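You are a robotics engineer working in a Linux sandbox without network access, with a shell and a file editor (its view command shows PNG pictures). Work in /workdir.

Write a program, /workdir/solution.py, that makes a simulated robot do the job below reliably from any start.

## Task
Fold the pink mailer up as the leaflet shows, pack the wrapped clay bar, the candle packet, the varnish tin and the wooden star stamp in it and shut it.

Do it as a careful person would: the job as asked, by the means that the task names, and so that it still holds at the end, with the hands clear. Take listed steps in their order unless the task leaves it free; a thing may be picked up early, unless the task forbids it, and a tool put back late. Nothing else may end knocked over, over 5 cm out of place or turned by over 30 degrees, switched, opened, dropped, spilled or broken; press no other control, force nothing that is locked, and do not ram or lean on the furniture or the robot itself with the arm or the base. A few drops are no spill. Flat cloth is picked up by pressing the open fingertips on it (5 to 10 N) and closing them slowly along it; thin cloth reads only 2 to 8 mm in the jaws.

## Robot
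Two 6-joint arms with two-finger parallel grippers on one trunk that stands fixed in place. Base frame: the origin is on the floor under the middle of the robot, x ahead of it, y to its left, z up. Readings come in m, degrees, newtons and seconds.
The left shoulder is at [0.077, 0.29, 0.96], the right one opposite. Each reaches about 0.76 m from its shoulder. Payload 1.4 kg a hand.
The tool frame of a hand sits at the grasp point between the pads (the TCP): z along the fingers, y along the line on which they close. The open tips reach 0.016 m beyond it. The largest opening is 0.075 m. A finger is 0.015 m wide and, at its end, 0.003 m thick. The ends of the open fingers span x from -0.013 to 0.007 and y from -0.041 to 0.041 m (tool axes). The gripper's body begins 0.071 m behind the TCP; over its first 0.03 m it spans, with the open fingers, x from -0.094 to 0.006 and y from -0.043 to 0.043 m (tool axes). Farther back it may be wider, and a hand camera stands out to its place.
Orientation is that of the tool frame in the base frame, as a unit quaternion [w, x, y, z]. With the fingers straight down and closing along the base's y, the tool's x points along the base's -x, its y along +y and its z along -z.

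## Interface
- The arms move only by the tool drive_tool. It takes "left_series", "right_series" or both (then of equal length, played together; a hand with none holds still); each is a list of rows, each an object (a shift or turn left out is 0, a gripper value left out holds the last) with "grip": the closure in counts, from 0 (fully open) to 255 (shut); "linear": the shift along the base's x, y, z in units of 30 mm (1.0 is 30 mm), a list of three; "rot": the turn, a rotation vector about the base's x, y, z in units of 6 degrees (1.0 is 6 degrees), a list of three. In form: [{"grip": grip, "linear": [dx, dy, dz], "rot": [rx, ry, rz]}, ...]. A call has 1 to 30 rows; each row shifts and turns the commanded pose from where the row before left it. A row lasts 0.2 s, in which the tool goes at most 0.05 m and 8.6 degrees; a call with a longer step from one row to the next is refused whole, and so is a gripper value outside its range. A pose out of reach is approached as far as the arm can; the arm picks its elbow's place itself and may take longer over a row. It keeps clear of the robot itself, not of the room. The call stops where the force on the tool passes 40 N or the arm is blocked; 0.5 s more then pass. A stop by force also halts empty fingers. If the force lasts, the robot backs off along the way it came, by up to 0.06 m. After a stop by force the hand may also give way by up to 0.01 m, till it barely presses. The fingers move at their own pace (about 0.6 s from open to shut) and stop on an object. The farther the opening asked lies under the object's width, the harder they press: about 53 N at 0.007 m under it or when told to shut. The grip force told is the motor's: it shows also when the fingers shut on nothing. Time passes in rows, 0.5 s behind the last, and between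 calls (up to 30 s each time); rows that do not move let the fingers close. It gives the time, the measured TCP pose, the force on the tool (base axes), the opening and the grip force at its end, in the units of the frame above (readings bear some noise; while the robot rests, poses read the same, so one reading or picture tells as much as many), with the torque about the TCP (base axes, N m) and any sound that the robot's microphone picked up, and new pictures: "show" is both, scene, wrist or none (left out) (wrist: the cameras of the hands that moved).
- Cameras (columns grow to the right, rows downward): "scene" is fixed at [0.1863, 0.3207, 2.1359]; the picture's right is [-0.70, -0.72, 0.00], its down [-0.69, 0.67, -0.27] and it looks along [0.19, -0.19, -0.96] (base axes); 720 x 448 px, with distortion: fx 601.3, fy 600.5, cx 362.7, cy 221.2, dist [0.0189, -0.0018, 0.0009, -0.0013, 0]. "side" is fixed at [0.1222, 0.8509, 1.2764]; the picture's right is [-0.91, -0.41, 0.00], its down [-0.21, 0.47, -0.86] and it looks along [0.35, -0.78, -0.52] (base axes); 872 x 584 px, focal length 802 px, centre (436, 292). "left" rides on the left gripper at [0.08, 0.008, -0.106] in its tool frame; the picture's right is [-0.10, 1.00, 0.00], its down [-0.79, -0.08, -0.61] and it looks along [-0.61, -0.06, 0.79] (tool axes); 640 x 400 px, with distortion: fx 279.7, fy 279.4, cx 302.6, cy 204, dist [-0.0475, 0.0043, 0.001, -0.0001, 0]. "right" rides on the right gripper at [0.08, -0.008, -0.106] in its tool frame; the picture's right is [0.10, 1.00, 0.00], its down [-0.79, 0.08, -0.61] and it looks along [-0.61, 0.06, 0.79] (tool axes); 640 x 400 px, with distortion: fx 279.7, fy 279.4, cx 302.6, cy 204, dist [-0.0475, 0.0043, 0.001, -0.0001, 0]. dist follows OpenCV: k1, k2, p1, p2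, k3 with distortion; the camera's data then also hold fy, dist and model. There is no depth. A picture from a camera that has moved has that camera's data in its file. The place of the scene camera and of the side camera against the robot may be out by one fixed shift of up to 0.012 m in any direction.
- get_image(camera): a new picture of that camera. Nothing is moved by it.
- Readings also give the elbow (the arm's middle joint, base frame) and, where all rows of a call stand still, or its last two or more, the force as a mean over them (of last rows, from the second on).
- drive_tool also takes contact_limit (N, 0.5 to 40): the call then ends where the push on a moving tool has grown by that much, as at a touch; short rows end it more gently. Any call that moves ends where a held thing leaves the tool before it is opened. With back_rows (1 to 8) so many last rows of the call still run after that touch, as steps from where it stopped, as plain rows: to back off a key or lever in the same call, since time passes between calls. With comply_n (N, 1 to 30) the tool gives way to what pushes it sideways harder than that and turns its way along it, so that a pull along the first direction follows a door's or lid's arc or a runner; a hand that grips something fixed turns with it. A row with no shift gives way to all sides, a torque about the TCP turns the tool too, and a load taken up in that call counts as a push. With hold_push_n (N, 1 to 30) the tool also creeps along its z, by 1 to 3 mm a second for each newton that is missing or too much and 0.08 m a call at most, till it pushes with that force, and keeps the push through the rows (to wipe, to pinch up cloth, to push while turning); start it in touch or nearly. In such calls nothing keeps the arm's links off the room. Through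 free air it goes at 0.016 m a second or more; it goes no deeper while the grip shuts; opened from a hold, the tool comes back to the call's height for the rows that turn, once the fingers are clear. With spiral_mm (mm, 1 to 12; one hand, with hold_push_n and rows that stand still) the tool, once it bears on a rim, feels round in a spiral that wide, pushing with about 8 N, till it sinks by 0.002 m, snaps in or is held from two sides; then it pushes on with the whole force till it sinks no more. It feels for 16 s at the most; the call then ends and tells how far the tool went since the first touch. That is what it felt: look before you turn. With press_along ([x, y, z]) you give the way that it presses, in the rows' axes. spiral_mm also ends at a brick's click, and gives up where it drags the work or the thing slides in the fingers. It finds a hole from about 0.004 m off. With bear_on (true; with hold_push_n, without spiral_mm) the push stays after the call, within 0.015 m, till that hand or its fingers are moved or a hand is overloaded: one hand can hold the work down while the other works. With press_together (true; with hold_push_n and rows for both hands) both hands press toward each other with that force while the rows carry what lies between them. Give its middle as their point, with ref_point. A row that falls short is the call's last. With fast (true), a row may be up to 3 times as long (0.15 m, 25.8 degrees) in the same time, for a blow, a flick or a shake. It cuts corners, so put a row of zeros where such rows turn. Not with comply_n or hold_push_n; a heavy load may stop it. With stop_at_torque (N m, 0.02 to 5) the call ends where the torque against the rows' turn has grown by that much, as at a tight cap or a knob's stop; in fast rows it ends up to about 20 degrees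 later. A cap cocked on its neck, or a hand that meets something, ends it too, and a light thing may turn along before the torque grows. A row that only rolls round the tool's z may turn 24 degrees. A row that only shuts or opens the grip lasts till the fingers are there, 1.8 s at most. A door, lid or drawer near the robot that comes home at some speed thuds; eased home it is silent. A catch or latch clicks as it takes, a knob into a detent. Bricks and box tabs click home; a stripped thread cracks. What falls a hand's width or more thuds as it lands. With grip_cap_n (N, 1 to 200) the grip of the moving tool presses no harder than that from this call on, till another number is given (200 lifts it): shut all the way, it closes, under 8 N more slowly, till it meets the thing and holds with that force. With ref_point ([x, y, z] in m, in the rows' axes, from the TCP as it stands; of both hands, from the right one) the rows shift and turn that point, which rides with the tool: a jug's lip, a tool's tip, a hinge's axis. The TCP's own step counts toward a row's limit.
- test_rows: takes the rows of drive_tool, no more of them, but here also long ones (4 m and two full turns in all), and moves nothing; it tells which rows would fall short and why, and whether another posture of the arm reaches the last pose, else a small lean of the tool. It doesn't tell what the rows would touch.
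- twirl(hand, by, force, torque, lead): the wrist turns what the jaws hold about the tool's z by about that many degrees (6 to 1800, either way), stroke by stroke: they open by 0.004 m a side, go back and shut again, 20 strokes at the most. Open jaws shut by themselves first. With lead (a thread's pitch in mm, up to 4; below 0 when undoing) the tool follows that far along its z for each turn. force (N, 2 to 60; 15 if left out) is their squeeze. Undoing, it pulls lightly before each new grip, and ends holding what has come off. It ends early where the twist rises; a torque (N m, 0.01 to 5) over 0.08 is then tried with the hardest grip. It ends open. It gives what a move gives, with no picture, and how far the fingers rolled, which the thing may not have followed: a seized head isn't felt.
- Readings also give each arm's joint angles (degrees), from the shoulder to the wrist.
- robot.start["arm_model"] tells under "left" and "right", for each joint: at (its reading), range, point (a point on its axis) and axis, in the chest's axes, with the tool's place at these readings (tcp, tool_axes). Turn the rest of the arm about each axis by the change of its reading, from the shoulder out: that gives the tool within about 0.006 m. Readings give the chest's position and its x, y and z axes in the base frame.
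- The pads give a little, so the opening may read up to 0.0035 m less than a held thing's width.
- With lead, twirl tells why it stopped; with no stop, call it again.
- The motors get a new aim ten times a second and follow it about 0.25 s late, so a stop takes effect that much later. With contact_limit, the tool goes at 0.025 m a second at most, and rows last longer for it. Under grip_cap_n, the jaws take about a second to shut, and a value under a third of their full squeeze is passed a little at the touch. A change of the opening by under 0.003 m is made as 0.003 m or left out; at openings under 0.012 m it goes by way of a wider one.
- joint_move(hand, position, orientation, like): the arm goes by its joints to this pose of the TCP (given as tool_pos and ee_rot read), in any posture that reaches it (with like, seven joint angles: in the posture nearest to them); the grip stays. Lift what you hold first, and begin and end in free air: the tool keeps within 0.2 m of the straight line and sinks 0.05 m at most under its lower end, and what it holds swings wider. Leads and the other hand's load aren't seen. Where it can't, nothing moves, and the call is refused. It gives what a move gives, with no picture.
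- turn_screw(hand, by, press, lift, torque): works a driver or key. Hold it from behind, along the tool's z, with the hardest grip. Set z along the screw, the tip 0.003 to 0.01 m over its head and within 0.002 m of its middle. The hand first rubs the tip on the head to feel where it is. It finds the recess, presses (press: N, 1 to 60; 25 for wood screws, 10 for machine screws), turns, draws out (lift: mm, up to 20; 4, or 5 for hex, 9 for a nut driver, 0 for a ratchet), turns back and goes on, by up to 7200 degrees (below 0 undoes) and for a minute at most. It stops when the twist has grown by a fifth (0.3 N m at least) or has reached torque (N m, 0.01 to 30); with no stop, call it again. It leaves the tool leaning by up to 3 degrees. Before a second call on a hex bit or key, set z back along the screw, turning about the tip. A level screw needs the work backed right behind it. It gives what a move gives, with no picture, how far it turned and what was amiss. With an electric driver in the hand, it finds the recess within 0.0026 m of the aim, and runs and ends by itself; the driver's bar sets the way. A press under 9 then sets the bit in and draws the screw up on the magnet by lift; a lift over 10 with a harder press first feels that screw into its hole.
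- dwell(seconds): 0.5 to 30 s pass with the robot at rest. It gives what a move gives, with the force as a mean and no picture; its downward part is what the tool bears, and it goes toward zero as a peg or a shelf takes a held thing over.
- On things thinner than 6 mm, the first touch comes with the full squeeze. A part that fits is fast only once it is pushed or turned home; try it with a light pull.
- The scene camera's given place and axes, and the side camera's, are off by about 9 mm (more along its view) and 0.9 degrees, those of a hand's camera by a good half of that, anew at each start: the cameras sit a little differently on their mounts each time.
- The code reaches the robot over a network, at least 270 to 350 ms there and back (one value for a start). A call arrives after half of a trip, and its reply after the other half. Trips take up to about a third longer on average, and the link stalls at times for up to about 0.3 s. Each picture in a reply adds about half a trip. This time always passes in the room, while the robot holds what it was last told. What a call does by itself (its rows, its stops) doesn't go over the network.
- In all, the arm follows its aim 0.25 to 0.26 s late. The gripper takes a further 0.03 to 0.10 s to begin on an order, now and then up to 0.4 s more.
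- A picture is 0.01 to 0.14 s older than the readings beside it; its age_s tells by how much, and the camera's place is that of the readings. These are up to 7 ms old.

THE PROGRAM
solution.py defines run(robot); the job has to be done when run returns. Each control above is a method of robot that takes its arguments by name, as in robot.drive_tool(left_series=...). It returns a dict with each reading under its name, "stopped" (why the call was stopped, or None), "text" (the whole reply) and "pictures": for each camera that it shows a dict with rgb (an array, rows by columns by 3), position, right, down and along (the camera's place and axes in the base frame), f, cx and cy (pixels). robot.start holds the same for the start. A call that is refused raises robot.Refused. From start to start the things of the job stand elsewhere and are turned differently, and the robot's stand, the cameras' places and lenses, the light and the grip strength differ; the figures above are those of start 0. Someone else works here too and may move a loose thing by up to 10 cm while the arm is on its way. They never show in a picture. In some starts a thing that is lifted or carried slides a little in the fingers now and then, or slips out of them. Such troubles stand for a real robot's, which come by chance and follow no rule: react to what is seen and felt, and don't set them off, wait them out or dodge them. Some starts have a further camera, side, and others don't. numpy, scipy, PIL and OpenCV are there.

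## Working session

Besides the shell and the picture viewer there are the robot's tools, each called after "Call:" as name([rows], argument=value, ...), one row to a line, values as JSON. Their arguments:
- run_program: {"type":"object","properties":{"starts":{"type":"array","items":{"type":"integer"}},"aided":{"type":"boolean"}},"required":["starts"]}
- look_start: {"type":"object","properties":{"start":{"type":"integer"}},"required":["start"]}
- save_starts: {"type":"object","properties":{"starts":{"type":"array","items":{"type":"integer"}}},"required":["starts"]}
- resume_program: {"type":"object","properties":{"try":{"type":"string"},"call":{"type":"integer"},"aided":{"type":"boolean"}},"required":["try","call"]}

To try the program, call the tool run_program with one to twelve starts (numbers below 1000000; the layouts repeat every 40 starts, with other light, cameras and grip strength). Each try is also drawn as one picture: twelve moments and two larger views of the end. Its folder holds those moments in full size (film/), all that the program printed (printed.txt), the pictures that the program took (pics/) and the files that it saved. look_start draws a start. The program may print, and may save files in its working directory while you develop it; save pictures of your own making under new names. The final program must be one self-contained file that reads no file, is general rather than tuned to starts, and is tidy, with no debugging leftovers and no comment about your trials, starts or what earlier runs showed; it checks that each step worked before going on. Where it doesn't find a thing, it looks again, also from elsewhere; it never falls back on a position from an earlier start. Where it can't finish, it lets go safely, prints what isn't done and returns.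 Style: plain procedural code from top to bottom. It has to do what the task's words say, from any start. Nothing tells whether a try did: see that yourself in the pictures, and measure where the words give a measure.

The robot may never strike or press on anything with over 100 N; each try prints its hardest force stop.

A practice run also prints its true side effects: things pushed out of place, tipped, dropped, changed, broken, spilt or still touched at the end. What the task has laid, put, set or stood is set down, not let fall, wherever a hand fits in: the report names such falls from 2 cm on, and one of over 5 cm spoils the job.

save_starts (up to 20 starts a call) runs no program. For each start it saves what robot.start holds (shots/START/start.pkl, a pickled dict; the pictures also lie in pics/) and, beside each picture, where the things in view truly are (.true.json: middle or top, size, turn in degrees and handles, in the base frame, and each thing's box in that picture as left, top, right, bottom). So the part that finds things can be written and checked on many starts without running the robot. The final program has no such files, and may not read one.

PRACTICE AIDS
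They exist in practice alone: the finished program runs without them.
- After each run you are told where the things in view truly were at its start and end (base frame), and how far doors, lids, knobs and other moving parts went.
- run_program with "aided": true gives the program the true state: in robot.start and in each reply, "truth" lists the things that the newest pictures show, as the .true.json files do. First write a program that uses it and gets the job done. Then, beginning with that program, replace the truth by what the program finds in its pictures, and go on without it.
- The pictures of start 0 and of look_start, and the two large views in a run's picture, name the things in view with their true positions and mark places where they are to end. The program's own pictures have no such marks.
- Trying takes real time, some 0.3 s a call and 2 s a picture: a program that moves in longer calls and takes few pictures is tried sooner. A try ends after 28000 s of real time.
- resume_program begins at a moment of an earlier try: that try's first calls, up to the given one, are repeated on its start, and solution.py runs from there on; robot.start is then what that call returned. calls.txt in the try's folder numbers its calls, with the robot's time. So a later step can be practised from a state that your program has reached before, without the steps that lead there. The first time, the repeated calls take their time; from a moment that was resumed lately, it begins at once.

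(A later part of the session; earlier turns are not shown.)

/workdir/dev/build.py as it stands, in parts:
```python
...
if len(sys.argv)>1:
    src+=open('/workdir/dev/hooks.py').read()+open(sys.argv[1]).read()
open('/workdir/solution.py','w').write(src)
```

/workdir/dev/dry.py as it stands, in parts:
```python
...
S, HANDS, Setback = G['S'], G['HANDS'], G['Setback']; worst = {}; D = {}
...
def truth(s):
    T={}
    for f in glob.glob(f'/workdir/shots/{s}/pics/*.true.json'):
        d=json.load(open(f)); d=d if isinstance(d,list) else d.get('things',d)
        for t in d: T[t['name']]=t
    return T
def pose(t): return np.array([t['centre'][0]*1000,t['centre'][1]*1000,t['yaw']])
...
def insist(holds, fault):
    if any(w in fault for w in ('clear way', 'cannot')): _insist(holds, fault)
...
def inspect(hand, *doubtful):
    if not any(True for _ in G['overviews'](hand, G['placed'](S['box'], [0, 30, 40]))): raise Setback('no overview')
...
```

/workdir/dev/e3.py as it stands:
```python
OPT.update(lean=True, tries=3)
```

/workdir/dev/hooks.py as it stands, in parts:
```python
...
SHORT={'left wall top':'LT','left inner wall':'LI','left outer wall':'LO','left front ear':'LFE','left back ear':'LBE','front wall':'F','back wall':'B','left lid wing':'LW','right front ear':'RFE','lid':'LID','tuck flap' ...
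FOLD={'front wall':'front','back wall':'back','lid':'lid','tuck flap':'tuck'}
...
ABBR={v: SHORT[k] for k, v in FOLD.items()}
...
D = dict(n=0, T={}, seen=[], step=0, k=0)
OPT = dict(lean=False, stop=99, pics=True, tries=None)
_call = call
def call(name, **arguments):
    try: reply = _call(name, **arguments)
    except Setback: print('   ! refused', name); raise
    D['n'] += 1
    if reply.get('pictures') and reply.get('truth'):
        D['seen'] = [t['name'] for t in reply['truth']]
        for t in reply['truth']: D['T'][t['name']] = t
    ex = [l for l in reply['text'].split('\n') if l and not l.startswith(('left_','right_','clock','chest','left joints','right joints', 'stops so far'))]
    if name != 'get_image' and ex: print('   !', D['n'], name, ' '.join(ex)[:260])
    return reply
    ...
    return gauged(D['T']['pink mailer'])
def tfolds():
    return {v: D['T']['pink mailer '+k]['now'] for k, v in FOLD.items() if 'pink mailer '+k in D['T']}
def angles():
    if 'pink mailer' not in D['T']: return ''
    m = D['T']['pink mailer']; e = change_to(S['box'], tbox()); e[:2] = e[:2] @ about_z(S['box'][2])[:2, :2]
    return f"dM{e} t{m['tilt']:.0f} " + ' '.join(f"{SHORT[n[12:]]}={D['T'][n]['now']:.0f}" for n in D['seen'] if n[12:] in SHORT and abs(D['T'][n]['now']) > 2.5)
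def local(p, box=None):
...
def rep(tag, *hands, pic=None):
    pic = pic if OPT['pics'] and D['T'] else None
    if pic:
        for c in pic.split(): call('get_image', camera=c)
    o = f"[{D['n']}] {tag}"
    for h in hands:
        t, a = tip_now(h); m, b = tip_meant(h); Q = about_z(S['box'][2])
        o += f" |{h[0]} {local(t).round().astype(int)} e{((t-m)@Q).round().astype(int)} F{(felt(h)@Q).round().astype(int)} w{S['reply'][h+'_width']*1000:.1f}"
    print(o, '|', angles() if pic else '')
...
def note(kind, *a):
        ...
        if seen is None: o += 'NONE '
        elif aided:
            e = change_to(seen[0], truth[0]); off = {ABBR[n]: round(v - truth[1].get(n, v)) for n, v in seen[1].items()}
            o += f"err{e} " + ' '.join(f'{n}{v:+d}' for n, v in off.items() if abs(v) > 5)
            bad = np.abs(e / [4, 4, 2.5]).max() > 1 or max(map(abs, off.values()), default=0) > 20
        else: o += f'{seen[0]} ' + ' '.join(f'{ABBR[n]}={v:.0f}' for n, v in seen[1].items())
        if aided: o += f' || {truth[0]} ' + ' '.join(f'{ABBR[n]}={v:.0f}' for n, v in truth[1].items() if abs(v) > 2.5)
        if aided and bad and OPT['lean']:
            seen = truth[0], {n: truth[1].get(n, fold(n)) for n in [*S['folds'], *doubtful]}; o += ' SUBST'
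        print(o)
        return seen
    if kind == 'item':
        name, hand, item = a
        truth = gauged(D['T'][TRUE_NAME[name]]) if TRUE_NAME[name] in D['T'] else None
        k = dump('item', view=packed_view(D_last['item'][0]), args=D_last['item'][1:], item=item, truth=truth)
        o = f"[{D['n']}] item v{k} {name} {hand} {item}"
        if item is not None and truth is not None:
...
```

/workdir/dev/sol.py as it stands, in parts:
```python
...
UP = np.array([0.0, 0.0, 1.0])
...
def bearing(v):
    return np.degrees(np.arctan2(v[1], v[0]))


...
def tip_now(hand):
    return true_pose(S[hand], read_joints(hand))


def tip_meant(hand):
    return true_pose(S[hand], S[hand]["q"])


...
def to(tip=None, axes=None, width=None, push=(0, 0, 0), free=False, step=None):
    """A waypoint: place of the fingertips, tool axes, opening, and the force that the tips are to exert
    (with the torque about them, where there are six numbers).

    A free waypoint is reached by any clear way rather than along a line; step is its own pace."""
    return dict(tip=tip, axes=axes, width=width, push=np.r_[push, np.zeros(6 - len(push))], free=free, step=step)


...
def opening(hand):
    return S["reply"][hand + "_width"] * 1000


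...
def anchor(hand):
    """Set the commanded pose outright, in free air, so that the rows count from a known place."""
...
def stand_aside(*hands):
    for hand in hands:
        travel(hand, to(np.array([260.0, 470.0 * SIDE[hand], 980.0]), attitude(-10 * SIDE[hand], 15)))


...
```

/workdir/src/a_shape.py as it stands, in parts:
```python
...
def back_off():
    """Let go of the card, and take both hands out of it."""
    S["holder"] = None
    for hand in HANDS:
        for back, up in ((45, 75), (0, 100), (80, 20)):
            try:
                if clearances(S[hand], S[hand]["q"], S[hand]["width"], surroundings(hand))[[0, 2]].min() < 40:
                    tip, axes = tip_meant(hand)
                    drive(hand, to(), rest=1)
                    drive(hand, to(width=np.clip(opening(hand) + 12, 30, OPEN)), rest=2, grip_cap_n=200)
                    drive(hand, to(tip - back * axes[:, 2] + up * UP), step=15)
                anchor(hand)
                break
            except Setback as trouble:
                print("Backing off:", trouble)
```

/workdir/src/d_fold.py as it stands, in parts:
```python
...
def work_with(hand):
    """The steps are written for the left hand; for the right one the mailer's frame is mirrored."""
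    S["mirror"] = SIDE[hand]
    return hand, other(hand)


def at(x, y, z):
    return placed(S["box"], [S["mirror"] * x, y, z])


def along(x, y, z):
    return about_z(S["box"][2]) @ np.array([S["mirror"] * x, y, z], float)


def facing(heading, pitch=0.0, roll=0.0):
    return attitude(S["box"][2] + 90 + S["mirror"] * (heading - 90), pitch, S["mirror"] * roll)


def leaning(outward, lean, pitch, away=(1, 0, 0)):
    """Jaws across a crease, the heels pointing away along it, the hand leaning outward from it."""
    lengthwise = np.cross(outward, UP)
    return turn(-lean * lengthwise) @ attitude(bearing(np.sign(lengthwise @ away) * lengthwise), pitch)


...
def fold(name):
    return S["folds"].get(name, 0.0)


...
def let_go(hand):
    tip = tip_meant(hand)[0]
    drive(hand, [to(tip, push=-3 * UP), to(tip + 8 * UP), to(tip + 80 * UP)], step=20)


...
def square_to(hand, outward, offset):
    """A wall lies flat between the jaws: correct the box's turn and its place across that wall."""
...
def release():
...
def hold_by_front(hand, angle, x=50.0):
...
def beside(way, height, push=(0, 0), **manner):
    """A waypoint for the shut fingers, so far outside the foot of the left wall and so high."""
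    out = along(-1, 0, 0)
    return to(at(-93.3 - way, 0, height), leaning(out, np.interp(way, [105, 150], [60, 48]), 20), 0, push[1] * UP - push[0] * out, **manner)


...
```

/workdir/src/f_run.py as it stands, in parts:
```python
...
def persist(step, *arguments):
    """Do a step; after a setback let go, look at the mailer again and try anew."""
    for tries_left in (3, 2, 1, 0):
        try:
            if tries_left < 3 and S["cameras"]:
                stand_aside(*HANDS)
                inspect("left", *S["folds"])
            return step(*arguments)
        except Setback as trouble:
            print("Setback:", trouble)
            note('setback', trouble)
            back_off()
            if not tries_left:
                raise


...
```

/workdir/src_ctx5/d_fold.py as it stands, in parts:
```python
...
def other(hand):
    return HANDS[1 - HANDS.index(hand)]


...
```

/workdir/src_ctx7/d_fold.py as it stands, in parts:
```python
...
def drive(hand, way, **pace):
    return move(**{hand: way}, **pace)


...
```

```bash
cd /workdir && cat > dev/o.sh <<'EOF'
#!/bin/bash
# o.sh RUN START|x [from-step] [to-step]
[ $2 = x ] && L=$(ls -d /workdir/runs/$1_start*) || L=/workdir/runs/$1_start$2
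for d in $L; do echo "=== ${d##*/}"; awk -v a=${3:-0} -v b=${4:-99} '/^## /{s=$2} (s>=a && s<=b) || /^(Trace|  File|[A-Za-z]*Error)/' $d/out.txt | grep -v "^== " | grep -E "${G:-.}" | grep -vE "${X:-^$}" | head -${N:-400} | sed -E 's/ +/ /g; s/\[ /[/g; s/; the commanded pose.*//; s/\(the readings.*//; s/\. /  /g; s/\.\]/]/g; s/ +/ /g; s/ t0 / /' | cut -c1-${W:-200}; done
EOF
G="light|firm|roll|shut|Setback" N=5 W=170 dev/o.sh 074 x 9 9; G="nudge" W=170 dev/o.sh 074 x 7 8 | grep -v ===; dev/o.sh 074 9 7 8 | grep -v inspect | head -24
```

```text
=== 074_start0
[236] light |l [-92 13 24] e[-1 -2 -2] F[0 -1 1] w2.9 | dM[-0.6 0.6 0.1] LO=32 LFE=87 RFE=91 LBE=87 F=90 RO=38 RBE=75
[244] firm 8.394148250790074 |l [-93 4 8] e[-3 -6 -8] F[-1 -1 -13] w2.2 | dM[-0.6 0.6 -0.9] LO=30 LFE=88 RFE=91 LBE=88 F=90 RO=38 RBE=77
[259] roll |r [81 2 22] e[-2 2 4] F[0 1 -3] w22.3 | dM[2 -0 0] RI=74 RO=90 RT=88 RFE=91 LO=32 LFE=90 RBE=90 LBE=90
[261] shut |r [87 3 23] e[-4 3 5] F[0 1 -1] w8.6 | dM[3 -1.1 0 ] RI=110 RO=90 RT=70 RFE=90 LFE=91 LO=32 RBE=90 LBE=90
=== 074_start1
[242] light |r [91 14 24] e[0 -1 -2] F[0 -1 1] w2.7 | dM[0.2 -0.8 -0.1] RO=31 RFE=87 LFE=92 RBE=87 F=89 LO=39 LBE=77
[250] firm 8.642503477456998 |r [91 3 6] e[1 -7 -10] F[1 -2 -12] w2.2 | dM[0.2 -0.8 -0.1] RO=30 RFE=86 LFE=92 RBE=86 F=89 LO=39 LBE=77
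[265] roll |l [-81 2 21] e[2 2 3] F[0 1 -3] w24.0 | dM[-2 0.1 0 ] LI=93 LO=90 LT=68 RFE=88 RO=32 LFE=92 LBE=90 RBE=88
[267] shut |l [-88 1 20] e[2 2 2] F[0 1 0] w8.5 | dM[-3 0.2 0 ] LI=112 LO=90 LT=68 LFE=90 RFE=89 RO=32 LBE=90 RBE=89
Setback: the left wall's tabs have not clicked home
=== 074_start12
[234] light |r [91 13 23] e[1 -2 -3] F[0 0 1] w2.6 | dM[-0.5 0 0.2] RO=32 RFE=88 LFE=88 RBE=88 F=89 LO=38 LBE=75
[243] firm 9.962261863913746 |r [91 4 6] e[1 -6 -9] F[1 -1 -12] w2.2 | dM[-0.5 0 0.2] RO=31 RFE=89 LFE=88 RBE=88 F=90 LO=38 LBE=75
[258] roll |l [-83 0 19] e[0 0 2] F[0 0 -2] w22.6 | dM[-1 1 0] LI=101 LO=90 LFE=90 RFE=90 RO=32 LT=63 LBE=90 RBE=90
[260] shut |l [-89 0 19] e[1 1 1] F[0 1 -1] w8.1 | dM[-2 1 0] LI=117 LO=90 LFE=90 RFE=91 LT=62 RO=32 LBE=90 RBE=91
Setback: the left wall's tabs have not clicked home
=== 074_start13
[241] light |l [-91 13 25] e[0 -2 -1] F[0 0 0] w2.7 | dM[-0.8 1.3 -1.3] LO=32 LFE=86 RFE=93 LBE=87 F=89 RO=36 RBE=74
[250] firm 7.959747959929434 |l [-93 5 12] e[-2 -4 -3] F[0 0 -14] w2.2 | dM[-0.8 1.3 -1.3] LO=32 LFE=87 RFE=93 LBE=87 F=89 RO=36 RBE=74
[265] roll |r [81 5 27] e[-3 5 9] F[-1 2 -6] w24.5 | dM[1 -0.8 -0.6] RI=101 RT=55 RO=90 LO=33 LFE=88 RFE=93 LBE=88 RBE=92
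[267] shut |r [87 6 27] e[-3 6 9] F[-1 1 -4] w8.1 | dM[1 -0.8 -0.6] RI=123 RO=90 RT=57 LO=33 LFE=88 RFE=90 LBE=88 RBE=90
Setback: a move was cut short: out of reach
=== 074_start22
[273] light |r [90 13 24] e[0 -2 -2] F[0 0 1] w2.6 | dM[1.8 1 0.5] RO=33 RFE=88 LFE=92 RBE=88 F=89 LO=36 LBE=74
[278] firm 3.850999524867897 |r [93 7 13] e[3 -3 -2] F[0 -1 -12] w2.1 | dM[1.8 1 0.5] RO=33 RFE=89 LFE=92 RBE=89 F=89 LO=36 LBE=74
[295] roll |l [-82 3 30] e[1 3 12] F[1 2 -7] w24.7 | dM[-1 -0 0] LI=109 LO=89 LT=46 RO=33 RFE=90 LFE=92 RBE=90 LBE=89
[297] shut |l [-89 3 29] e[1 3 11] F[1 2 -5] w8.3 | dM[-1 -1 0] LI=124 LO=90 LT=55 RO=33 RFE=90 LFE=90 RBE=90 LBE=90
Setback: a move was cut short: out of reach
=== 074_start35
[251] light |l [-92 15 24] e[-2 1 -2] F[0 -2 3] w2.9 | dM[0 0 0] LO=31 LBE=88 LFE=88 RFE=87 F=89 RO=38 RBE=76 B=67
[255] firm 3.0 |l [-93 6 9] e[-3 -4 -6] F[0 -2 -11] w2.1 | dM[0 0 0] LO=31 LFE=89 LBE=89 RFE=87 F=90 RO=38 RBE=76 B=80
[270] roll |r [83 2 21] e[0 2 3] F[0 0 -2] w24.1 | dM[1.1 -1.9 0.7] RI=92 RO=89 RFE=90 RT=70 LO=32 LFE=90 LBE=90 RBE=91 F=90
[272] shut |r [89 3 21] e[-1 3 3] F[0 0 0] w8.5 | dM[1.1 -1.9 0.7] RI=111 RO=90 RFE=90 RT=69 LO=32 LFE=90 LBE=90 RBE=90 F=91
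Setback: the right wall's tabs have not clicked home
=== 074_start5
[226] light |r [89 14 23] e[-1 0 -3] F[1 -2 3] w2.7 | dM[3.5 -0.2 0.6] RO=32 RFE=87 LFE=87 RBE=88 F=90 LO=39 LBE=78
[230] firm 3.0 |r [89 6 11] e[-1 -3 -4] F[1 0 -13] w2.2 | dM[3.5 -0.2 0.6] RO=32 RFE=88 LFE=87 RBE=88 F=90 LO=39 LBE=78
[245] roll |l [-81 6 31] e[2 6 13] F[1 2 -8] w25.3 | dM[-2 0 0] LI=108 LO=89 LT=47 RO=32 RFE=89 LFE=93 RBE=89 LBE=89 F=90
[247] shut |l [-88 6 30] e[3 6 12] F[1 1 -5] w8.8 | dM[-2 0 0] LI=124 LO=90 LT=53 RO=32 RFE=89 LFE=90 LBE=90 RBE=89 F=91
Setback: the left wall's tabs have not clicked home
=== 074_start9
[228] light |l [-92 17 24] e[-2 2 -1] F[0 -3 5] w0.6 | dM[0.1 -2.1 0.4] LO=32 LFE=88 RFE=93 F=87 LBE=45 RO=41 B=52
[239] firm 19.0 |l [-88 14 19] e[2 4 3] F[0 -1 -13] w0.6 | dM[-0.9 -2.1 0.4] LO=32 LFE=90 RFE=93 F=89 LBE=45 RO=41 B=52
Setback: the jaws have missed the ears
[264] light |l [-92 13 25] e[-2 -1 -1] F[0 -2 3] w0.9 | dM[-0.5 -0.3 0.1] LO=32 LFE=86 RFE=91 LBE=45 F=89 RO=41 RBE=77
[275] firm 19.0 |l [-86 11 20] e[5 1 4] F[0 1 -16] w0.9 | dM[-1.5 -0.4 0.1] LFE=93 LO=32 RFE=91 LBE=45 F=92 RO=41 B=54
[216] nudge |l [-82 67 29] e[-6 2 -1] F[4 -3 -2] w0.0 | dM[-1.5 -0.7 0.4] t1 LBE=76 RFE=91 F=82 RO=38 LFE=93 RBE=88 B=92
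[222] nudge |r [81 68 30] e[5 3 0] F[-4 -3 -1] w0.0 | dM[0.9 -3 -1 ] t2 RBE=74 LFE=93 F=83 LO=39 RFE=93 LBE=88 B=92
[214] nudge |r [81 65 29] e[5 0 0] F[-4 -2 -1] w0.0 | dM[1 0 0] t1 RBE=76 LFE=88 F=83 LO=38 LBE=88 RFE=93 B=92
[221] nudge |l [-82 68 31] e[-6 3 1] F[3 -3 -1] w0.0 | dM[-2 -0.9 1 ] t1 LBE=75 RFE=93 F=82 RO=36 LFE=94 RBE=88 B=92
[253] nudge |r [81 63 29] e[5 -2 -1] F[-4 -1 0] w0.0 | dM[2.1 2.9 0.5] t1 RBE=77 LFE=92 F=81 LO=37 RFE=93 B=91 LBE=87
[231] nudge |l [-81 66 30] e[-5 1 0] F[4 -2 -1] w0.0 | dM[-2.1 -1.9 0.4] t2 LBE=76 RFE=87 F=83 RO=38 LFE=93 RBE=88 B=92
[206] nudge |r [82 67 29] e[6 2 -1] F[-4 -2 -1] w0.0 | dM[1 -2 0] t1 RBE=76 LFE=87 F=82 LO=39 RFE=94 LBE=88 B=92
[208] nudge |l [-81 68 30] e[-5 3 0] F[3 -3 0] w0.0 | dM[0 -2 1] t1 LBE=33 RFE=93 F=82 RO=40 LFE=94 RBE=88 B=92
=== 074_start9
## 7 fold_ears right
[142] pinch front wall |r [50 -60 22] e[0 -1 -3] F[-1 0 0] w2.0 | 
[153] pinch front wall |l [-52 -60 24] e[-2 -1 -1] F[1 0 -2] w2.0 | 
[164] ear |r [55 -49 30] e[-2 -8 0] F[-1 -2 -2] w0.0 | dM[1.2 0 -0.5] RFE=172 F=81 RBE=-3 B=66
[170] ear |r [56 54 39] e[-1 13 10] F[-3 4 -7] w0.0 | dM[1.2 0 0.5] RBE=144 F=81 B=48 RFE=94
[178] raised |r [92 -2 93] e[-2 -2 1] F[-4 2 -2] w0.0 |l [-57 -62 20] e[-6 -3 -5] F[4 2 -20] w2.0 | dM[3.3 -2.9 -0.5] RI=5 RT=6 F=81 RO=88 RFE=94 RBE=88
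## 8 fold_ears left
[189] pinch front wall |r [49 -60 25] e[-1 -1 -1] F[2 -2 5] w2.0 | 
[197] ear |l [-54 -46 32] e[3 -4 3] F[2 -2 -4] w0.0 | dM[-1.9 -3 2 ] LFE=172 RFE=93 F=80 RO=42 RBE=77 LBE=-3
[203] ear |l [-56 59 45] e[1 18 15] F[5 6 -9] w0.0 | dM[-0.9 -3 2 ] RFE=93 LBE=29 F=80 B=68 LFE=94 RO=42 LID=-29
[208] nudge |l [-81 68 30] e[-5 3 0] F[3 -3 0] w0.0 | dM[0 -2 1] t1 LBE=33 RFE=93 F=82 RO=40 LFE=94 RBE=88 B=92
[215] raised |l [-91 -2 96] e[2 -2 4] F[3 2 -1] w0.0 |r [49 -58 22] e[2 1 -4] F[0 0 -14] w2.0 | dM[-0.9 -4 1 ] LI=6 LT=8 RFE=93 F=80 LO=87 LFE=94 RO=40 LBE=87 RBE=77
```

```bash
cd /workdir && for s in 0 1 12 13 22 35 5; do echo -n "$s: "; awk '/^## /{s=$2} s==9' runs/074_start$s/out.txt | head -24 | grep -E "inspect|firm|roll|slide" | sed -E 's/^\[[0-9]+\] (inspect|firm|roll|slide).*\|\|?/\1/' | awk '{o=$1; for(i=2;i<=NF;i++) if($i ~ /^(F|B)=/) o=o" "$i; printf "%s; ", o}'; echo; done; grep -n "def clamp_ears" -A26 src_ctx7/*.py | cut -d- -f3- | head -60; cat runs/059_start13/out.txt | cut -c1-190 | head -24
```

```text
0: inspect F=89 B=67; firm F=90; inspect F=90 B=84; roll; slide; inspect F=90 B=87; 
1: inspect F=89 B=66; firm F=89; inspect F=89 B=82; roll; slide; inspect F=76 B=70; inspect F=76 B=70; inspect F=89 B=67; firm F=89; inspect F=89 B=77; roll; slide; 
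12: inspect F=89 B=66; firm F=90; inspect F=90 B=82; roll; slide; inspect F=78 B=70; inspect F=78 B=70; inspect F=90 B=67; firm F=90; inspect F=90 B=79; roll; slide; 
13: inspect F=89 B=67; firm F=89; inspect F=89 B=78; roll; slide; inspect F=78 B=69; inspect F=88 B=67; firm F=88; 
22: inspect F=89 B=67; firm F=89; inspect F=89 B=77; roll; slide; inspect F=78 B=70; inspect F=88 B=67; 
35: inspect F=89 B=67; firm F=90 B=80; inspect F=90 B=80; roll F=90; slide F=91; inspect F=78 B=68; inspect F=78 B=68; inspect F=90 B=66; firm F=90; inspect F=90 B=76; roll F=90; slide F=92; 
5: inspect F=90 B=66; firm F=90; inspect F=90 B=77; roll F=90; slide F=92; inspect F=78 B=69; inspect F=78 B=69; inspect F=90 B=67; firm F=90; inspect F=90 B=80; roll F=90; slide F=91; 
src_ctx7/d_fold.py:293:def clamp_ears(hand):
    """Take both ears of a side in one light pinch and ease it down, which draws the back wall upright."""
    axes = leaning(along(-1, 0, 0), 0, 46)
    drive(hand, [to(at(-90, 15, 155), axes, 36, free=True), to(at(-90, 15, 26), step=20)], rest=1)
    drive(hand, to(width=0), rest=12, grip_cap_n=6)
    rep(f'light {S["reply"][hand + "_grasp_force"]}', hand, pic='scene')
    start, goal, push = tip_now(hand)[0], tip_meant(hand)[0] + along(0, -5, -10), 3.0
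    for _ in range(8):
        drive(hand, to(goal, push=-push * UP, step=3), rest=1)
        short = 8 + 0.42 * push - (start - tip_now(hand)[0])[2]
        rep(f'down {short:.1f} {push:.1f}', hand, pic='scene')
        if short < 1:
            break
        push += min(0.4 * short, 2)
    drive(hand, to(push=-push * UP), rest=3, grip_cap_n=200)
    drive(hand, to(push=-14 * UP), rest=1)
    rep(f'firm {S["reply"][hand + "_grasp_force"]}', hand, pic='scene side', save='clamp')


def beside(way, height, push=(0, 0), **manner):
    """A waypoint for the shut fingers, so far outside the foot of the left wall and so high."""
    out = along(-1, 0, 0)
    return to(at(-93.3 - way, 0, height), leaning(out, 60, 20), 0, push[1] * UP - push[0] * out, **manner)


def raise_side(hand, holder):
    """The holder tilts the box, so that a finger gets under the left flap and can push it upright."""
   box front [451.    0.5 -88.7] err [ 3.7 -3.3 -3. ]
[207] light 7.9 |l [-91.5  13.   22.6] e[-1.4 -1.9 -3.2] F[ 0  1 -1] R[ 0 -1  3] w3 | M[447.  15. -84.] z1 t0 LO=34 LFE=90 LBE=90 F=87 RFE=94 LT=1 LI=1 RO=42 RBE=85 B=75
[209] down 2.8 3.0 |l [-92.1   9.1  16.1] e[-1.9 -0.7  0.4] F[ 0  1 -4] R[ 0 -1  4] w3 | M[447.  15. -84.] z1 t0 LO=34 LFE=90 LBE=90 F=87 RFE=94 LT=1 LI=1 RO=42 RBE=85 B=83
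[211] down 2.2 4.1 |l [-92.6   8.4  15.1] e[-2.3 -1.3 -0.7] F[ 0  0 -5] R[ 0 -1  4] w3 | M[447.  15. -84.] z1 t0 LO=34 LFE=89 LBE=89 F=87 RFE=94 LT=1 LI=1 RO=42 RBE=85 B=84
[213] down 2.1 5.0 |l [-92.6   8.5  14.6] e[-2.3 -1.2 -1.1] F[ 0  0 -6] R[-1 -1  6] w3 | M[447.  15. -84.] z1 t0 LO=34 LFE=89 LBE=89 F=87 RFE=94 LT=1 LI=1 RO=42 RBE=85 B=84
[215] down 1.9 5.8 |l [-92.8   8.2  14. ] e[-2.6 -1.5 -1.7] F[ 0  0 -6] R[ 0 -1  8] w3 | M[447.  15. -84.] z1 t0 LO=34 LFE=89 LBE=89 F=87 RFE=94 LT=1 LI=1 RO=42 RBE=85 B=85
[217] down 1.5 6.6 |l [-93.3   7.9  13.4] e[-3.1 -1.9 -2.4] F[ 0 -1 -6] R[-1 -1  8] w3 | M[447.  15. -84.] z1 t0 LO=34 LFE=89 LBE=89 F=87 RFE=94 LT=1 LI=1 RO=42 RBE=85 B=85
[219] down 1.3 7.2 |l [-93.3   7.8  12.9] e[-3.  -2.  -2.9] F[ 0 -1 -7] R[-1 -3  9] w3 | M[448.  15. -84.] z1 t0 LO=34 LFE=89 LBE=89 F=87 RFE=94 LT=1 LI=1 RO=42 RBE=85 B=86
[221] down 0.1 7.7 |l [-93.4   7.   11.5] e[-3.1 -2.7 -4.3] F[ 0  0 -8] R[ 0 -2  8] w3 | M[448.  15. -84.] z1 t0 LO=34 LFE=89 LBE=89 F=87 RFE=94 LT=1 LI=1 RO=42 RBE=85 B=87
[225] firm 54.2 |l [-94.8   5.4   9.9] e[-4.4 -4.2 -5.7] F[  0   0 -14] R[-1 -2 16] w2 | M[448.  15. -84.] z1 t0 LO=34 LFE=89 LBE=89 F=87 RFE=94 LT=1 LI=1 RO=42 RBE=85 B=87
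   box clamp [447.5   3.5 -85.7] err [-0.8 -0.2  0. ]
== checkpoint clamp call 229 clock 424
[234] roll |r [172.3  -0.5  45.2] e[-1.  -0.4  1.8] F[0 0 2] R[ 0  2 -2] w47 | M[448.  15. -84.] z2 t0 LO=34 LFE=90 RI=1 LBE=90 RT=1 LT=1 RO=45 LI=1 RFE=94 RBE=85 F=87
[236] roll |r [104.8  -0.   60.3] e[-0.5  0.1 -0.7] F[-3  1 -2] R[1 1 0] w73 | M[448.  15. -84.] z2 t0 LO=34 RT=5 LFE=90 LBE=90 RO=90 RI=4 RFE=94 LT=1 RBE=90 LI=1 F=88
[238] roll |r [72.5  1.6 58.6] e[-0.8  1.7 -0.9] F[-3  1 -4] R[1 0 1] w70 | M[448.  15. -84.] z1 t0 RT=53 RI=11 LO=34 LFE=90 LBE=90 RO=90 RFE=94 RBE=90 LT=1 LI=1
[240] roll |r [69.4  0.2 49.1] e[-1.4  0.3 -4.4] F[-1  0 -6] R[ 1 -2  2] w53 | M[448.  16. -84.] z1 t0 RT=87 RI=10 LO=34 LFE=90 LBE=90 RO=90 RFE=94 RBE=90 LT=1 LI=1 F=88
[242] roll |r [69.7  0.9 35.5] e[-2.2  1.1 -2.5] F[ 0  0 -3] R[ 1 -1  3] w47 | M[448.  16. -84.] z1 t0 RI=26 RT=99 LO=34 RO=90 LFE=91 LBE=90 RFE=94 RBE=90 LT=1 LI=1 F=88
[244] roll |r [85.6  2.1 33. ] e[-1.7  2.2  1.1] F[0 0 0] R[0 1 2] w17 | M[448.  16. -84.] z1 t0 RI=83 RT=83 RO=90 LO=34 LFE=91 RFE=92 LBE=91 RBE=90 LT=1 LI=1 F=88
[247] shut 6.2 |r [86.8  2.9 33.2] e[-3.5  3.   1.2] F[0 0 0] R[-1  2  0] w17 | M[448.  16. -84.] z1 t0 RI=84 RT=83 RO=89 LO=34 LFE=91 RFE=91 LBE=91 RBE=89 LT=1 LI=1
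[249] slide 6.8 |r [86.8  0.6 27.4] e[-3.6  0.7  1.5] F[ -1   2 -17] R[ 0  0 13] w17 | M[448.  16. -84.] z1 t0 RI=84 RO=89 RT=83 LO=34 LFE=91 RFE=90 LBE=91 RBE=89 LT=1 LI=1
[251] slide 9.1 |r [86.2 -1.4 16.7] e[-4.1 -1.3 -3.3] F[  0   2 -20] R[ 0  2 16] w18 | M[448.  16. -84.] z1 t0 RI=86 RO=89 RT=81 RFE=89 LO=34 LFE=91 LBE=91 RBE=89 LT=1 LI=1
[256]  | M[448.  16. -84.] z2 t0 LO=34 LFE=92 LBE=91 LT=1 RI=50 LI=1 RT=55 F=88 B=88 RFE=89
== checkpoint side call 256 clock 468
```

```bash
cd /workdir && G="shut|slide|seat|!" W=130 dev/o.sh 074 x 9 10 | sed -E 's/dM\[[^]]*\]//; s/ (LO|RO|LFE|RFE|LBE|RBE|F)=[0-9]+//g' | cut -c1-110 | head -70; sed -n '/def roll_side/,/^def /p' src_ctx7/d_fold.py | tail -22
```

```text
=== 074_start0
[261] shut |r [87 3 23] e[-4 3 5] F[0 1 -1] w8.6 |  RI=110 RT=70
 ! 264 drive_tool heard: click, click
[265] slide |r [87 2 14] e[-3 2 2] F[0 1 -16] w9.4 |  RI=100 RT=80
[270] seat |r [91 -6 56] e[2 -6 -5] F[0 1 -21] w0.0 |  RT=88 RI=93
 ! 294 drive_tool stopped in row 8 (left hand): the held thing left the tool
[299] shut |l [-90 2 24] e[1 2 6] F[1 1 -2] w8.6 |  LI=110 RT=87 RI=94 LT=70
[303] slide |l [-91 0 22] e[0 0 10] F[2 2 -21] w8.6 |  LI=110 RT=87 RI=94 LT=70 
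[308] seat |l [-93 -5 61] e[-4 -5 0] F[0 1 -21] w0.0 |  RT=87 LT=70 RI=94 LI=108
[342] shut |l [-88 -2 17] e[2 -1 -1] F[0 0 1] w8.3 |  LI=110 RT=86 RI=95 LT=70 F
 ! 345 drive_tool heard: click, click
[346] slide |l [-89 -4 14] e[1 -3 2] F[0 2 -17] w9.4 |  LI=100 RT=86 RI=95 LT=80
[351] seat |l [-90 -3 59] e[-1 -3 -2] F[0 0 -19] w0.0 |  RT=86 LT=89 RI=95 LI=92
=== 074_start1
[267] shut |l [-88 1 20] e[2 2 2] F[0 1 0] w8.5 |  LI=112 LT=68
[271] slide |l [-89 1 14] e[1 1 2] F[0 1 -16] w9.3 |  LI=112 LT=68
[276] seat |l [-84 -2 60] e[5 -2 -1] F[-1 2 -24] w0.0 |  LI=80 LT=38
 ! 280 drive_tool the right forearm leant on something, up to 5 N
[324] shut |l [-90 -1 25] e[0 -1 7] F[1 1 -3] w8.3 |  LI=124 LT=54
[328] slide |l [-91 -1 8] e[-1 -1 -4] F[0 0 -12] w10.2 |  LI=121 LT=57
[333] seat |l [-93 0 62] e[-4 0 1] F[0 0 -20] w0.0 |  LI=81 LT=36
[382] shut |l [-89 -2 22] e[1 -2 4] F[0 1 -1] w8.3 |  LI=124 LT=55
[386] slide |l [-91 -2 8] e[0 -2 -4] F[0 0 -13] w10.2 |  LI=121 LT=57
[391] seat |l [-92 -1 62] e[-3 -1 1] F[0 0 -20] w0.0 |  LI=81 LT=36
 ! 437 drive_tool stopped in row 8 (left hand): the held thing left the tool
[442] shut |l [-90 0 20] e[1 0 3] F[0 1 0] w8.3 |  LI=123 LT=56
[446] slide |l [-91 -1 6] e[-1 -1 -6] F[0 0 -12] w9.9 |  LI=121 LT=58
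[451] seat |l [-94 -5 61] e[-5 -4 0] F[0 1 -22] w0.0 |  LI=80 LT=37
=== 074_start12
[260] shut |l [-89 0 19] e[1 1 1] F[0 1 -1] w8.1 |  LI=117 LT=62
[264] slide |l [-89 -2 15] e[1 -2 3] F[1 2 -18] w8.9 |  LI=118 LT=62
[269] seat |l [-90 -5 58] e[-1 -5 -3] F[0 0 -19] w0.0 |  LI=82 LT=36
[323] shut |l [-89 -2 19] e[1 -2 1] F[0 1 -2] w8.1 |  LI=123 LT=56
[327] slide |l [-89 -4 14] e[1 -4 3] F[1 3 -18] w8.9 |  LI=120 LT=60
[332] seat |l [-90 -5 58] e[-1 -5 -3] F[0 1 -20] w0.0 |  LI=84 LT=34
 ! 336 drive_tool right hand out of reach, approached as far as the arm can: row 6 (row 6: the arm would meet 
 ! refused joint_move
 ! refused joint_move
 ! refused joint_move
[379] shut |l [-89 0 29] e[1 0 11] F[1 4 -11] w8.1 |  LI=123 LT=57
[383] slide |l [-89 -2 23] e[1 -2 12] F[2 5 -26] w8.9 |  LI=119 LT=61
[388] seat |l [-92 -6 59] e[-3 -6 -2] F[0 0 -18] w0.0 |  LI=81 LT=38
 ! 392 drive_tool right hand out of reach, approached as far as the arm can: row 6 (row 6: the arm would meet 
 ! refused joint_move
 ! refused joint_move
 ! refused joint_move
[435] shut |l [-90 0 30] e[1 0 12] F[2 5 -15] w8.1 |  LI=123 LT=56
[439] slide |l [-90 -2 24] e[1 -2 12] F[2 6 -28] w8.9 |  LI=120 LT=60
[444] seat |l [-91 -7 60] e[-2 -7 -1] F[0 1 -19] w0.0 |  LI=81 LT=36
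 ! 448 drive_tool right hand out of reach, approached as far as the arm can: row 6 (row 6: the arm would meet 
=== 074_start13
[267] shut |r [87 6 27] e[-3 6 9] F[-1 1 -4] w8.1 |  RI=123 RT=57
[271] slide |r [88 3 11] e[-3 3 -1] F[0 1 -14] w9.7 |  RI=120 RT=59
[276] seat |r [89 -4 54] e[0 -4 -7] F[0 0 -19] w0.0 |  RI=83 RT=35
 ! 280 drive_tool left hand out of reach, approached as far as the arm can: row 6 (row 6: the arm would meet t
 ! refused joint_move
 ! refused joint_move
 ! refused joint_move
[321] shut |r [80 1 51] e[-10 1 33] F[-3 8 -18] w21.1 |  RT=-5 RI=128
[325] slide |r [85 1 43] e[-6 1 31] F[-3 8 -31] w13.1 |  RT=35 RI=120
[377] shut |r [88 -1 18] e[-2 -1 0] F[0 1 0] w8.3 |  RI=123 RT=56
[381] slide |r [87 -3 14] e[-3 -3 2] F[0 2 -16] w8.8 |  RI=119 RT=61
[386] seat |r [92 -9 51] e[3 -9 -10] F[0 0 -18] w0.0 |  RI=86 RT=34
[437] shut |r [87 0 16] e[-4 0 -2] F[1 0 1] w8.3 |  RI=122 RT=57
[441] slide |r [86 -2 11] e[-4 -2 -1] F[0 1 -14] w9.0 |  RI=119 RT=61
[446] seat |r [90 -7 52] e[1 -7 -9] F[0 0 -18] w0.0 |  RI=86 RT=34
=== 074_start22
 ! 292 drive_tool stopped in row 8 (left hand): the held thing left the tool
[297] shut |l [-89 3 29] e[1 3 11] F[1 2 -5] w8.3 |  LI=124 LT=55
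[301] slide |l [-89 0 8] e[2 0 -4] F[0 1 -13] w9.9 |  LI=121 LT=58
    drive(hand, beside(150, 165, free=True), step=45)
    drive(hand, [beside(150, 25), beside(85, 25)], step=20)
    for way in ([jaws((-90, 22), (-70, 65), (0.5, 1))],
                [jaws((-60, 20), (-32, 80), (1, 0.5)), jaws((-28, 28), (4, 94), (1.5, 0))],
                [jaws((-12, 30), (26, 94), (2, -1)), jaws((-2, 32), (42, 87), (2, -2))],
                [jaws((-2, 40), (47, 76), (1.5, -3)), jaws((-2, 44), (47, 63), (1, -3))],
                [jaws((-2, 44), (47, 52), (0, -3)), jaws((-2, 38), (45, 38), (0, -3))],
                [jaws((-2, 24), (39, 24), (0, -2)), jaws((-2, 19), (30, 19), (0, -1)), jaws((-2, 18), (22, 18), (0, -1))]):
        drive(hand, way, step=5, swing=4, rest=2)
    rep('roll', hand, pic='scene')
    drive(hand, jaws((3, 18), (3.01, 18)), rest=4)
    rep(f'shut {S["reply"][hand + "_grasp_force"]}', hand, pic='scene')
    drive(hand, to(width=0), rest=8, grip_cap_n=8)
    for z, f in ((15, 6), (12, 10)):
        drive(hand, jaws((3, z), (3.01, z), (0, -f)), step=2, rest=2)
        rep(f'slide {S["reply"][hand + "_grasp_force"]}', hand, pic='scene')
    drive(hand, jaws((3, 14), (3.01, 14)))
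    drive(hand, jaws((-10, 14), (17, 14)), rest=1, grip_cap_n=200)
    drive(hand, jaws((-10, 95), (17, 95)))


def seat_wall(hand):
```

```bash
cd /workdir
python3 - <<'EOF'
p='src/d_fold.py'; s=open(p).read()
a=s.index('def clamp_ears(hand):'); 
s=s[:a]+'''def slacken(hand, force):
    """Ease a firm grip to a light one."""
    firm = opening(hand)
    for cap in (force, force - 1, force - 2):
        drive(hand, to(width=0), rest=8, grip_cap_n=cap)
        if opening(hand) > firm + 0.25:
            break
        drive(hand, to(width=0), rest=2, grip_cap_n=200)


def draw_ears_down(hand, taken, depth):
    """A light grip takes the back ear along, and with it the back wall upright, and slides on the front ear."""
    goal, push = taken + depth * along(0, -0.55, -1), 4.0
    for _ in range(8):
        drive(hand, to(goal, push=-push * UP, step=3), rest=1)
        short = depth + 0.42 * push - (taken - tip_now(hand)[0])[2]
        rep(f'down {short:.1f} {push:.1f}', hand, pic='scene')
        if short < 1.5:
            break
        push += min(0.5 * short, 2.5)
    drive(hand, to(push=-push * UP), rest=3, grip_cap_n=200)
    drive(hand, to(push=-14 * UP), rest=1)
    rep('firm', hand, pic='scene')


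def clamp_ears(hand):
    """Take both ears of a side in one pinch; gives the place where they were taken."""
    drive(hand, [to(at(-90, 17, 155), leaning(along(-1, 0, 0), 0, 46), 36, free=True), to(at(-90, 17, 28), step=20)], rest=1)
    drive(hand, to(width=0), rest=12, grip_cap_n=8)
    rep('light', hand, pic='scene')
    insist(1.5 < opening(hand) < 7, "the jaws have missed the ears")
    taken = tip_now(hand)[0]
    draw_ears_down(hand, taken, 9)
    return taken


def astride_side(outer, inner, push=(0, 0), **manner):
    """A waypoint for both fingertips, each given by its way inward from the left wall's foot and its height."""
    out, span, middle = along(-1, 0, 0), np.subtract(inner, outer), np.add(inner, outer) / 2
    return to(at(middle[0] - 93.3, 0, middle[1]), leaning(out, bearing(span), 20), np.linalg.norm(span),
              push[1] * UP - push[0] * out, **manner)


def roll_over(hand):
    """Raise the left wall and roll its inner half over the ears."""
    drive(hand, [beside(150, 165, free=True), beside(150, 25), beside(85, 25)], step=20)
    for stage in ([((-90, 22), (-70, 65), (0.5, 1))],
                  [((-60, 20), (-32, 80), (1, 0.5)), ((-28, 28), (4, 94), (1.5, 0))],
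                  [((-12, 30), (26, 94), (2, -1)), ((-2, 32), (42, 87), (2, -2))],
                  [((-2, 40), (47, 76), (1.5, -3)), ((-2, 44), (47, 63), (1, -3))],
                  [((-2, 44), (47, 52), (0, -3)), ((-2, 38), (45, 38), (0, -3))]):
        drive(hand, [astride_side(*jaws) for jaws in stage], step=5, swing=4, rest=2)
    rep('over', hand, pic='scene')


def squeeze_home(hand):
    """Squeeze the inner wall home, and draw its tabs down into their slots with a light grip."""
    drive(hand, [astride_side((-2, z), (way, z), (0, -1.5)) for way, z in ((39, 25), (30, 21), (22, 21))], step=5, rest=2)
    rep('roll', hand, pic='scene')
    S["heard"] = []
    drive(hand, astride_side((3, 21), (3.01, 21)), rest=4)
    rep('shut', hand, pic='scene')
    insist(5 < opening(hand) < 12, "the inner wall does not come home")
    slacken(hand, 8)
    for z, force in ((17, 6), (13, 10), (10, 14), (8, 18)):
        drive(hand, astride_side((3, z), (3.01, z), (0, -force)), step=2, rest=2)
        rep('slide', hand, pic='scene')
        if S["heard"]:
            break
    drive(hand, astride_side((3, 14), (3.01, 14)))
    drive(hand, astride_side((-10, 14), (17, 14)), rest=1, grip_cap_n=200)
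    drive(hand, astride_side((-10, 95), (17, 95)))
    insist(S["heard"], "the " + hand + " wall's tabs have not clicked home")
    drive(hand, [to(at(-89, 0, 90), facing(0, 0, 20), 0), to(at(-89, 0, 70)), to(at(-89, 0, 63), step=2), to(at(-89, 0, 61), push=-20 * UP)], rest=2)
    rep('seat', hand, pic='scene')
    let_go(hand)


def lock_side(side):
    """Roll a side wall home. It closes only over ears that lie level, so the other hand sees to that from the far side."""
    hand, holder = side, other(side)
    parts, taken = [side + " wall", side + " top", side + " inner"], None
    if fold(holder + " inner") > 60:
        work_with(holder)
        drive(holder, [to(at(-90, 0, 95), leaning(along(-1, 0, 0), 0, 20), 36, free=True), to(at(-90, 0, 35))])
        drive(holder, to(width=0), rest=3)
        insist(5 < opening(holder) < 12, "the jaws have missed the side wall")
        square_to(holder, along(-1, 0, 0), 90)
        drive(holder, to(push=-12 * UP), rest=1)
    else:
        hold_by_front(hand, 88)
        inspect(holder)
        work_with(holder)
        taken = clamp_ears(holder)
        release()
        S["folds"].update(front=88.0, back=80.0)
    inspect(hand)
    work_with(hand)
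    roll_over(hand)
    if taken is not None:
        slacken(holder, 9)
        draw_ears_down(holder, taken, 18)
    squeeze_home(hand)
    S["folds"].update(dict.fromkeys(parts, 90.0), back=88.0)
    stand_aside(hand)
    tip = tip_meant(holder)[0]
    drive(holder, to(tip), rest=1)
    drive(holder, to(width=30), rest=2)
    drive(holder, to(tip + 145 * UP))
    stand_aside(holder)
    inspect(hand, *parts)
    insist(min(map(fold, parts)) > 60, "the " + side + " wall has sprung open")
'''
open(p,'w').write(s)

p='src/a_shape.py'; s=open(p).read()
s=s.replace('''                anchor(hand)
                break
''','''                break
''')
open(p,'w').write(s)
p='src/f_run.py'; s=open(p).read()
s=s.replace('''            if tries_left < 3 and S["cameras"]:
                stand_aside(*HANDS)
                inspect("left", *S["folds"])
''','''            if tries_left < 3 and S["cameras"]:
                stand_aside(*HANDS)
                for hand in HANDS:
                    anchor(hand)
                inspect("left", *S["folds"])
''')
open(p,'w').write(s)

p='dev/hooks.py'; s=open(p).read()
s=s.replace("for t in reply['truth']: D['T'][t['name']] = t\n    ex","for t in reply['truth']: D['T'][t['name']] = dict(t, n=D['n'])\n    ex")
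s=s.replace("for k, v in FOLD.items() if 'pink mailer '+k in D['T']}","for k, v in FOLD.items() if D['T'].get('pink mailer '+k, {}).get('n', -9) >= D['n'] - 3}")
s=s.replace("""    return f"dM{e} t{m['tilt']:.0f} " + ' '.join(f"{SHORT[n[12:]]}={D['T'][n]['now']:.0f}" for n in D['seen'] if n[12:] in SHORT and abs(D['T'][n]['now']) > 2.5)""",
"""    return f"dM{e.round().astype(int)} t{m['tilt']:.0f} " + ' '.join(f"{ABBR[n]}={v:.0f}" for n, v in tfolds(len(OPT['cams'].split()) - 1).items() if abs(v) > 2.5 and (not OPT['only'] or ABBR[n] in OPT['only'].split()))""")
s=s.replace("def tfolds():","def tfolds(age=3):").replace(">= D['n'] - 3}",">= D['n'] - age}")
s=s.replace("OPT = dict(lean=False, stop=99, pics=True, tries=None)","OPT = dict(lean=False, stop=99, pics=True, tries=None, cams='scene', only='')")
s=s.replace("for c in pic.split(): call('get_image', camera=c)","for c in OPT['cams'].split(): call('get_image', camera=c)")
s=s.replace("seen = truth[0], {n: truth[1].get(n, fold(n)) for n","seen = truth[0], {n: truth[1].get(n, fold(n)) for n")
open(p,'w').write(s)
EOF
echo "OPT.update(lean=True, tries=0, stop=10, cams='scene left right', only='F B LT LI RT RI')" > dev/e3.py; export OMP_NUM_THREADS=1; python3 dev/build.py && python3 dev/dry.py -slock_side 13 22 && python3 dev/build.py dev/e3.py; grep "== 09" runs/074_start*/out.txt
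```

```text
13 box [ 466. -103.  -84.] edge 350 B [455. -60.   0.] A 435.0 rows 3051 parks 3 slides 3 9s
22 box [428.  29. -97.] edge 305 B [440.  60. 180.] A 425.0 rows 3040 parks 3 slides 3 9s
runs/074_start0/out.txt:== 09 call 228 clock 523 cpu 37
runs/074_start1/out.txt:== 09 call 234 clock 532 cpu 39
runs/074_start12/out.txt:== 09 call 226 clock 528 cpu 37
runs/074_start13/out.txt:== 09 call 233 clock 546 cpu 37
runs/074_start22/out.txt:== 09 call 265 clock 615 cpu 42
runs/074_start35/out.txt:== 09 call 243 clock 575 cpu 39
runs/074_start5/out.txt:== 09 call 218 clock 515 cpu 37
runs/074_start9/out.txt:== 09 call 220 clock 518 cpu 36
```

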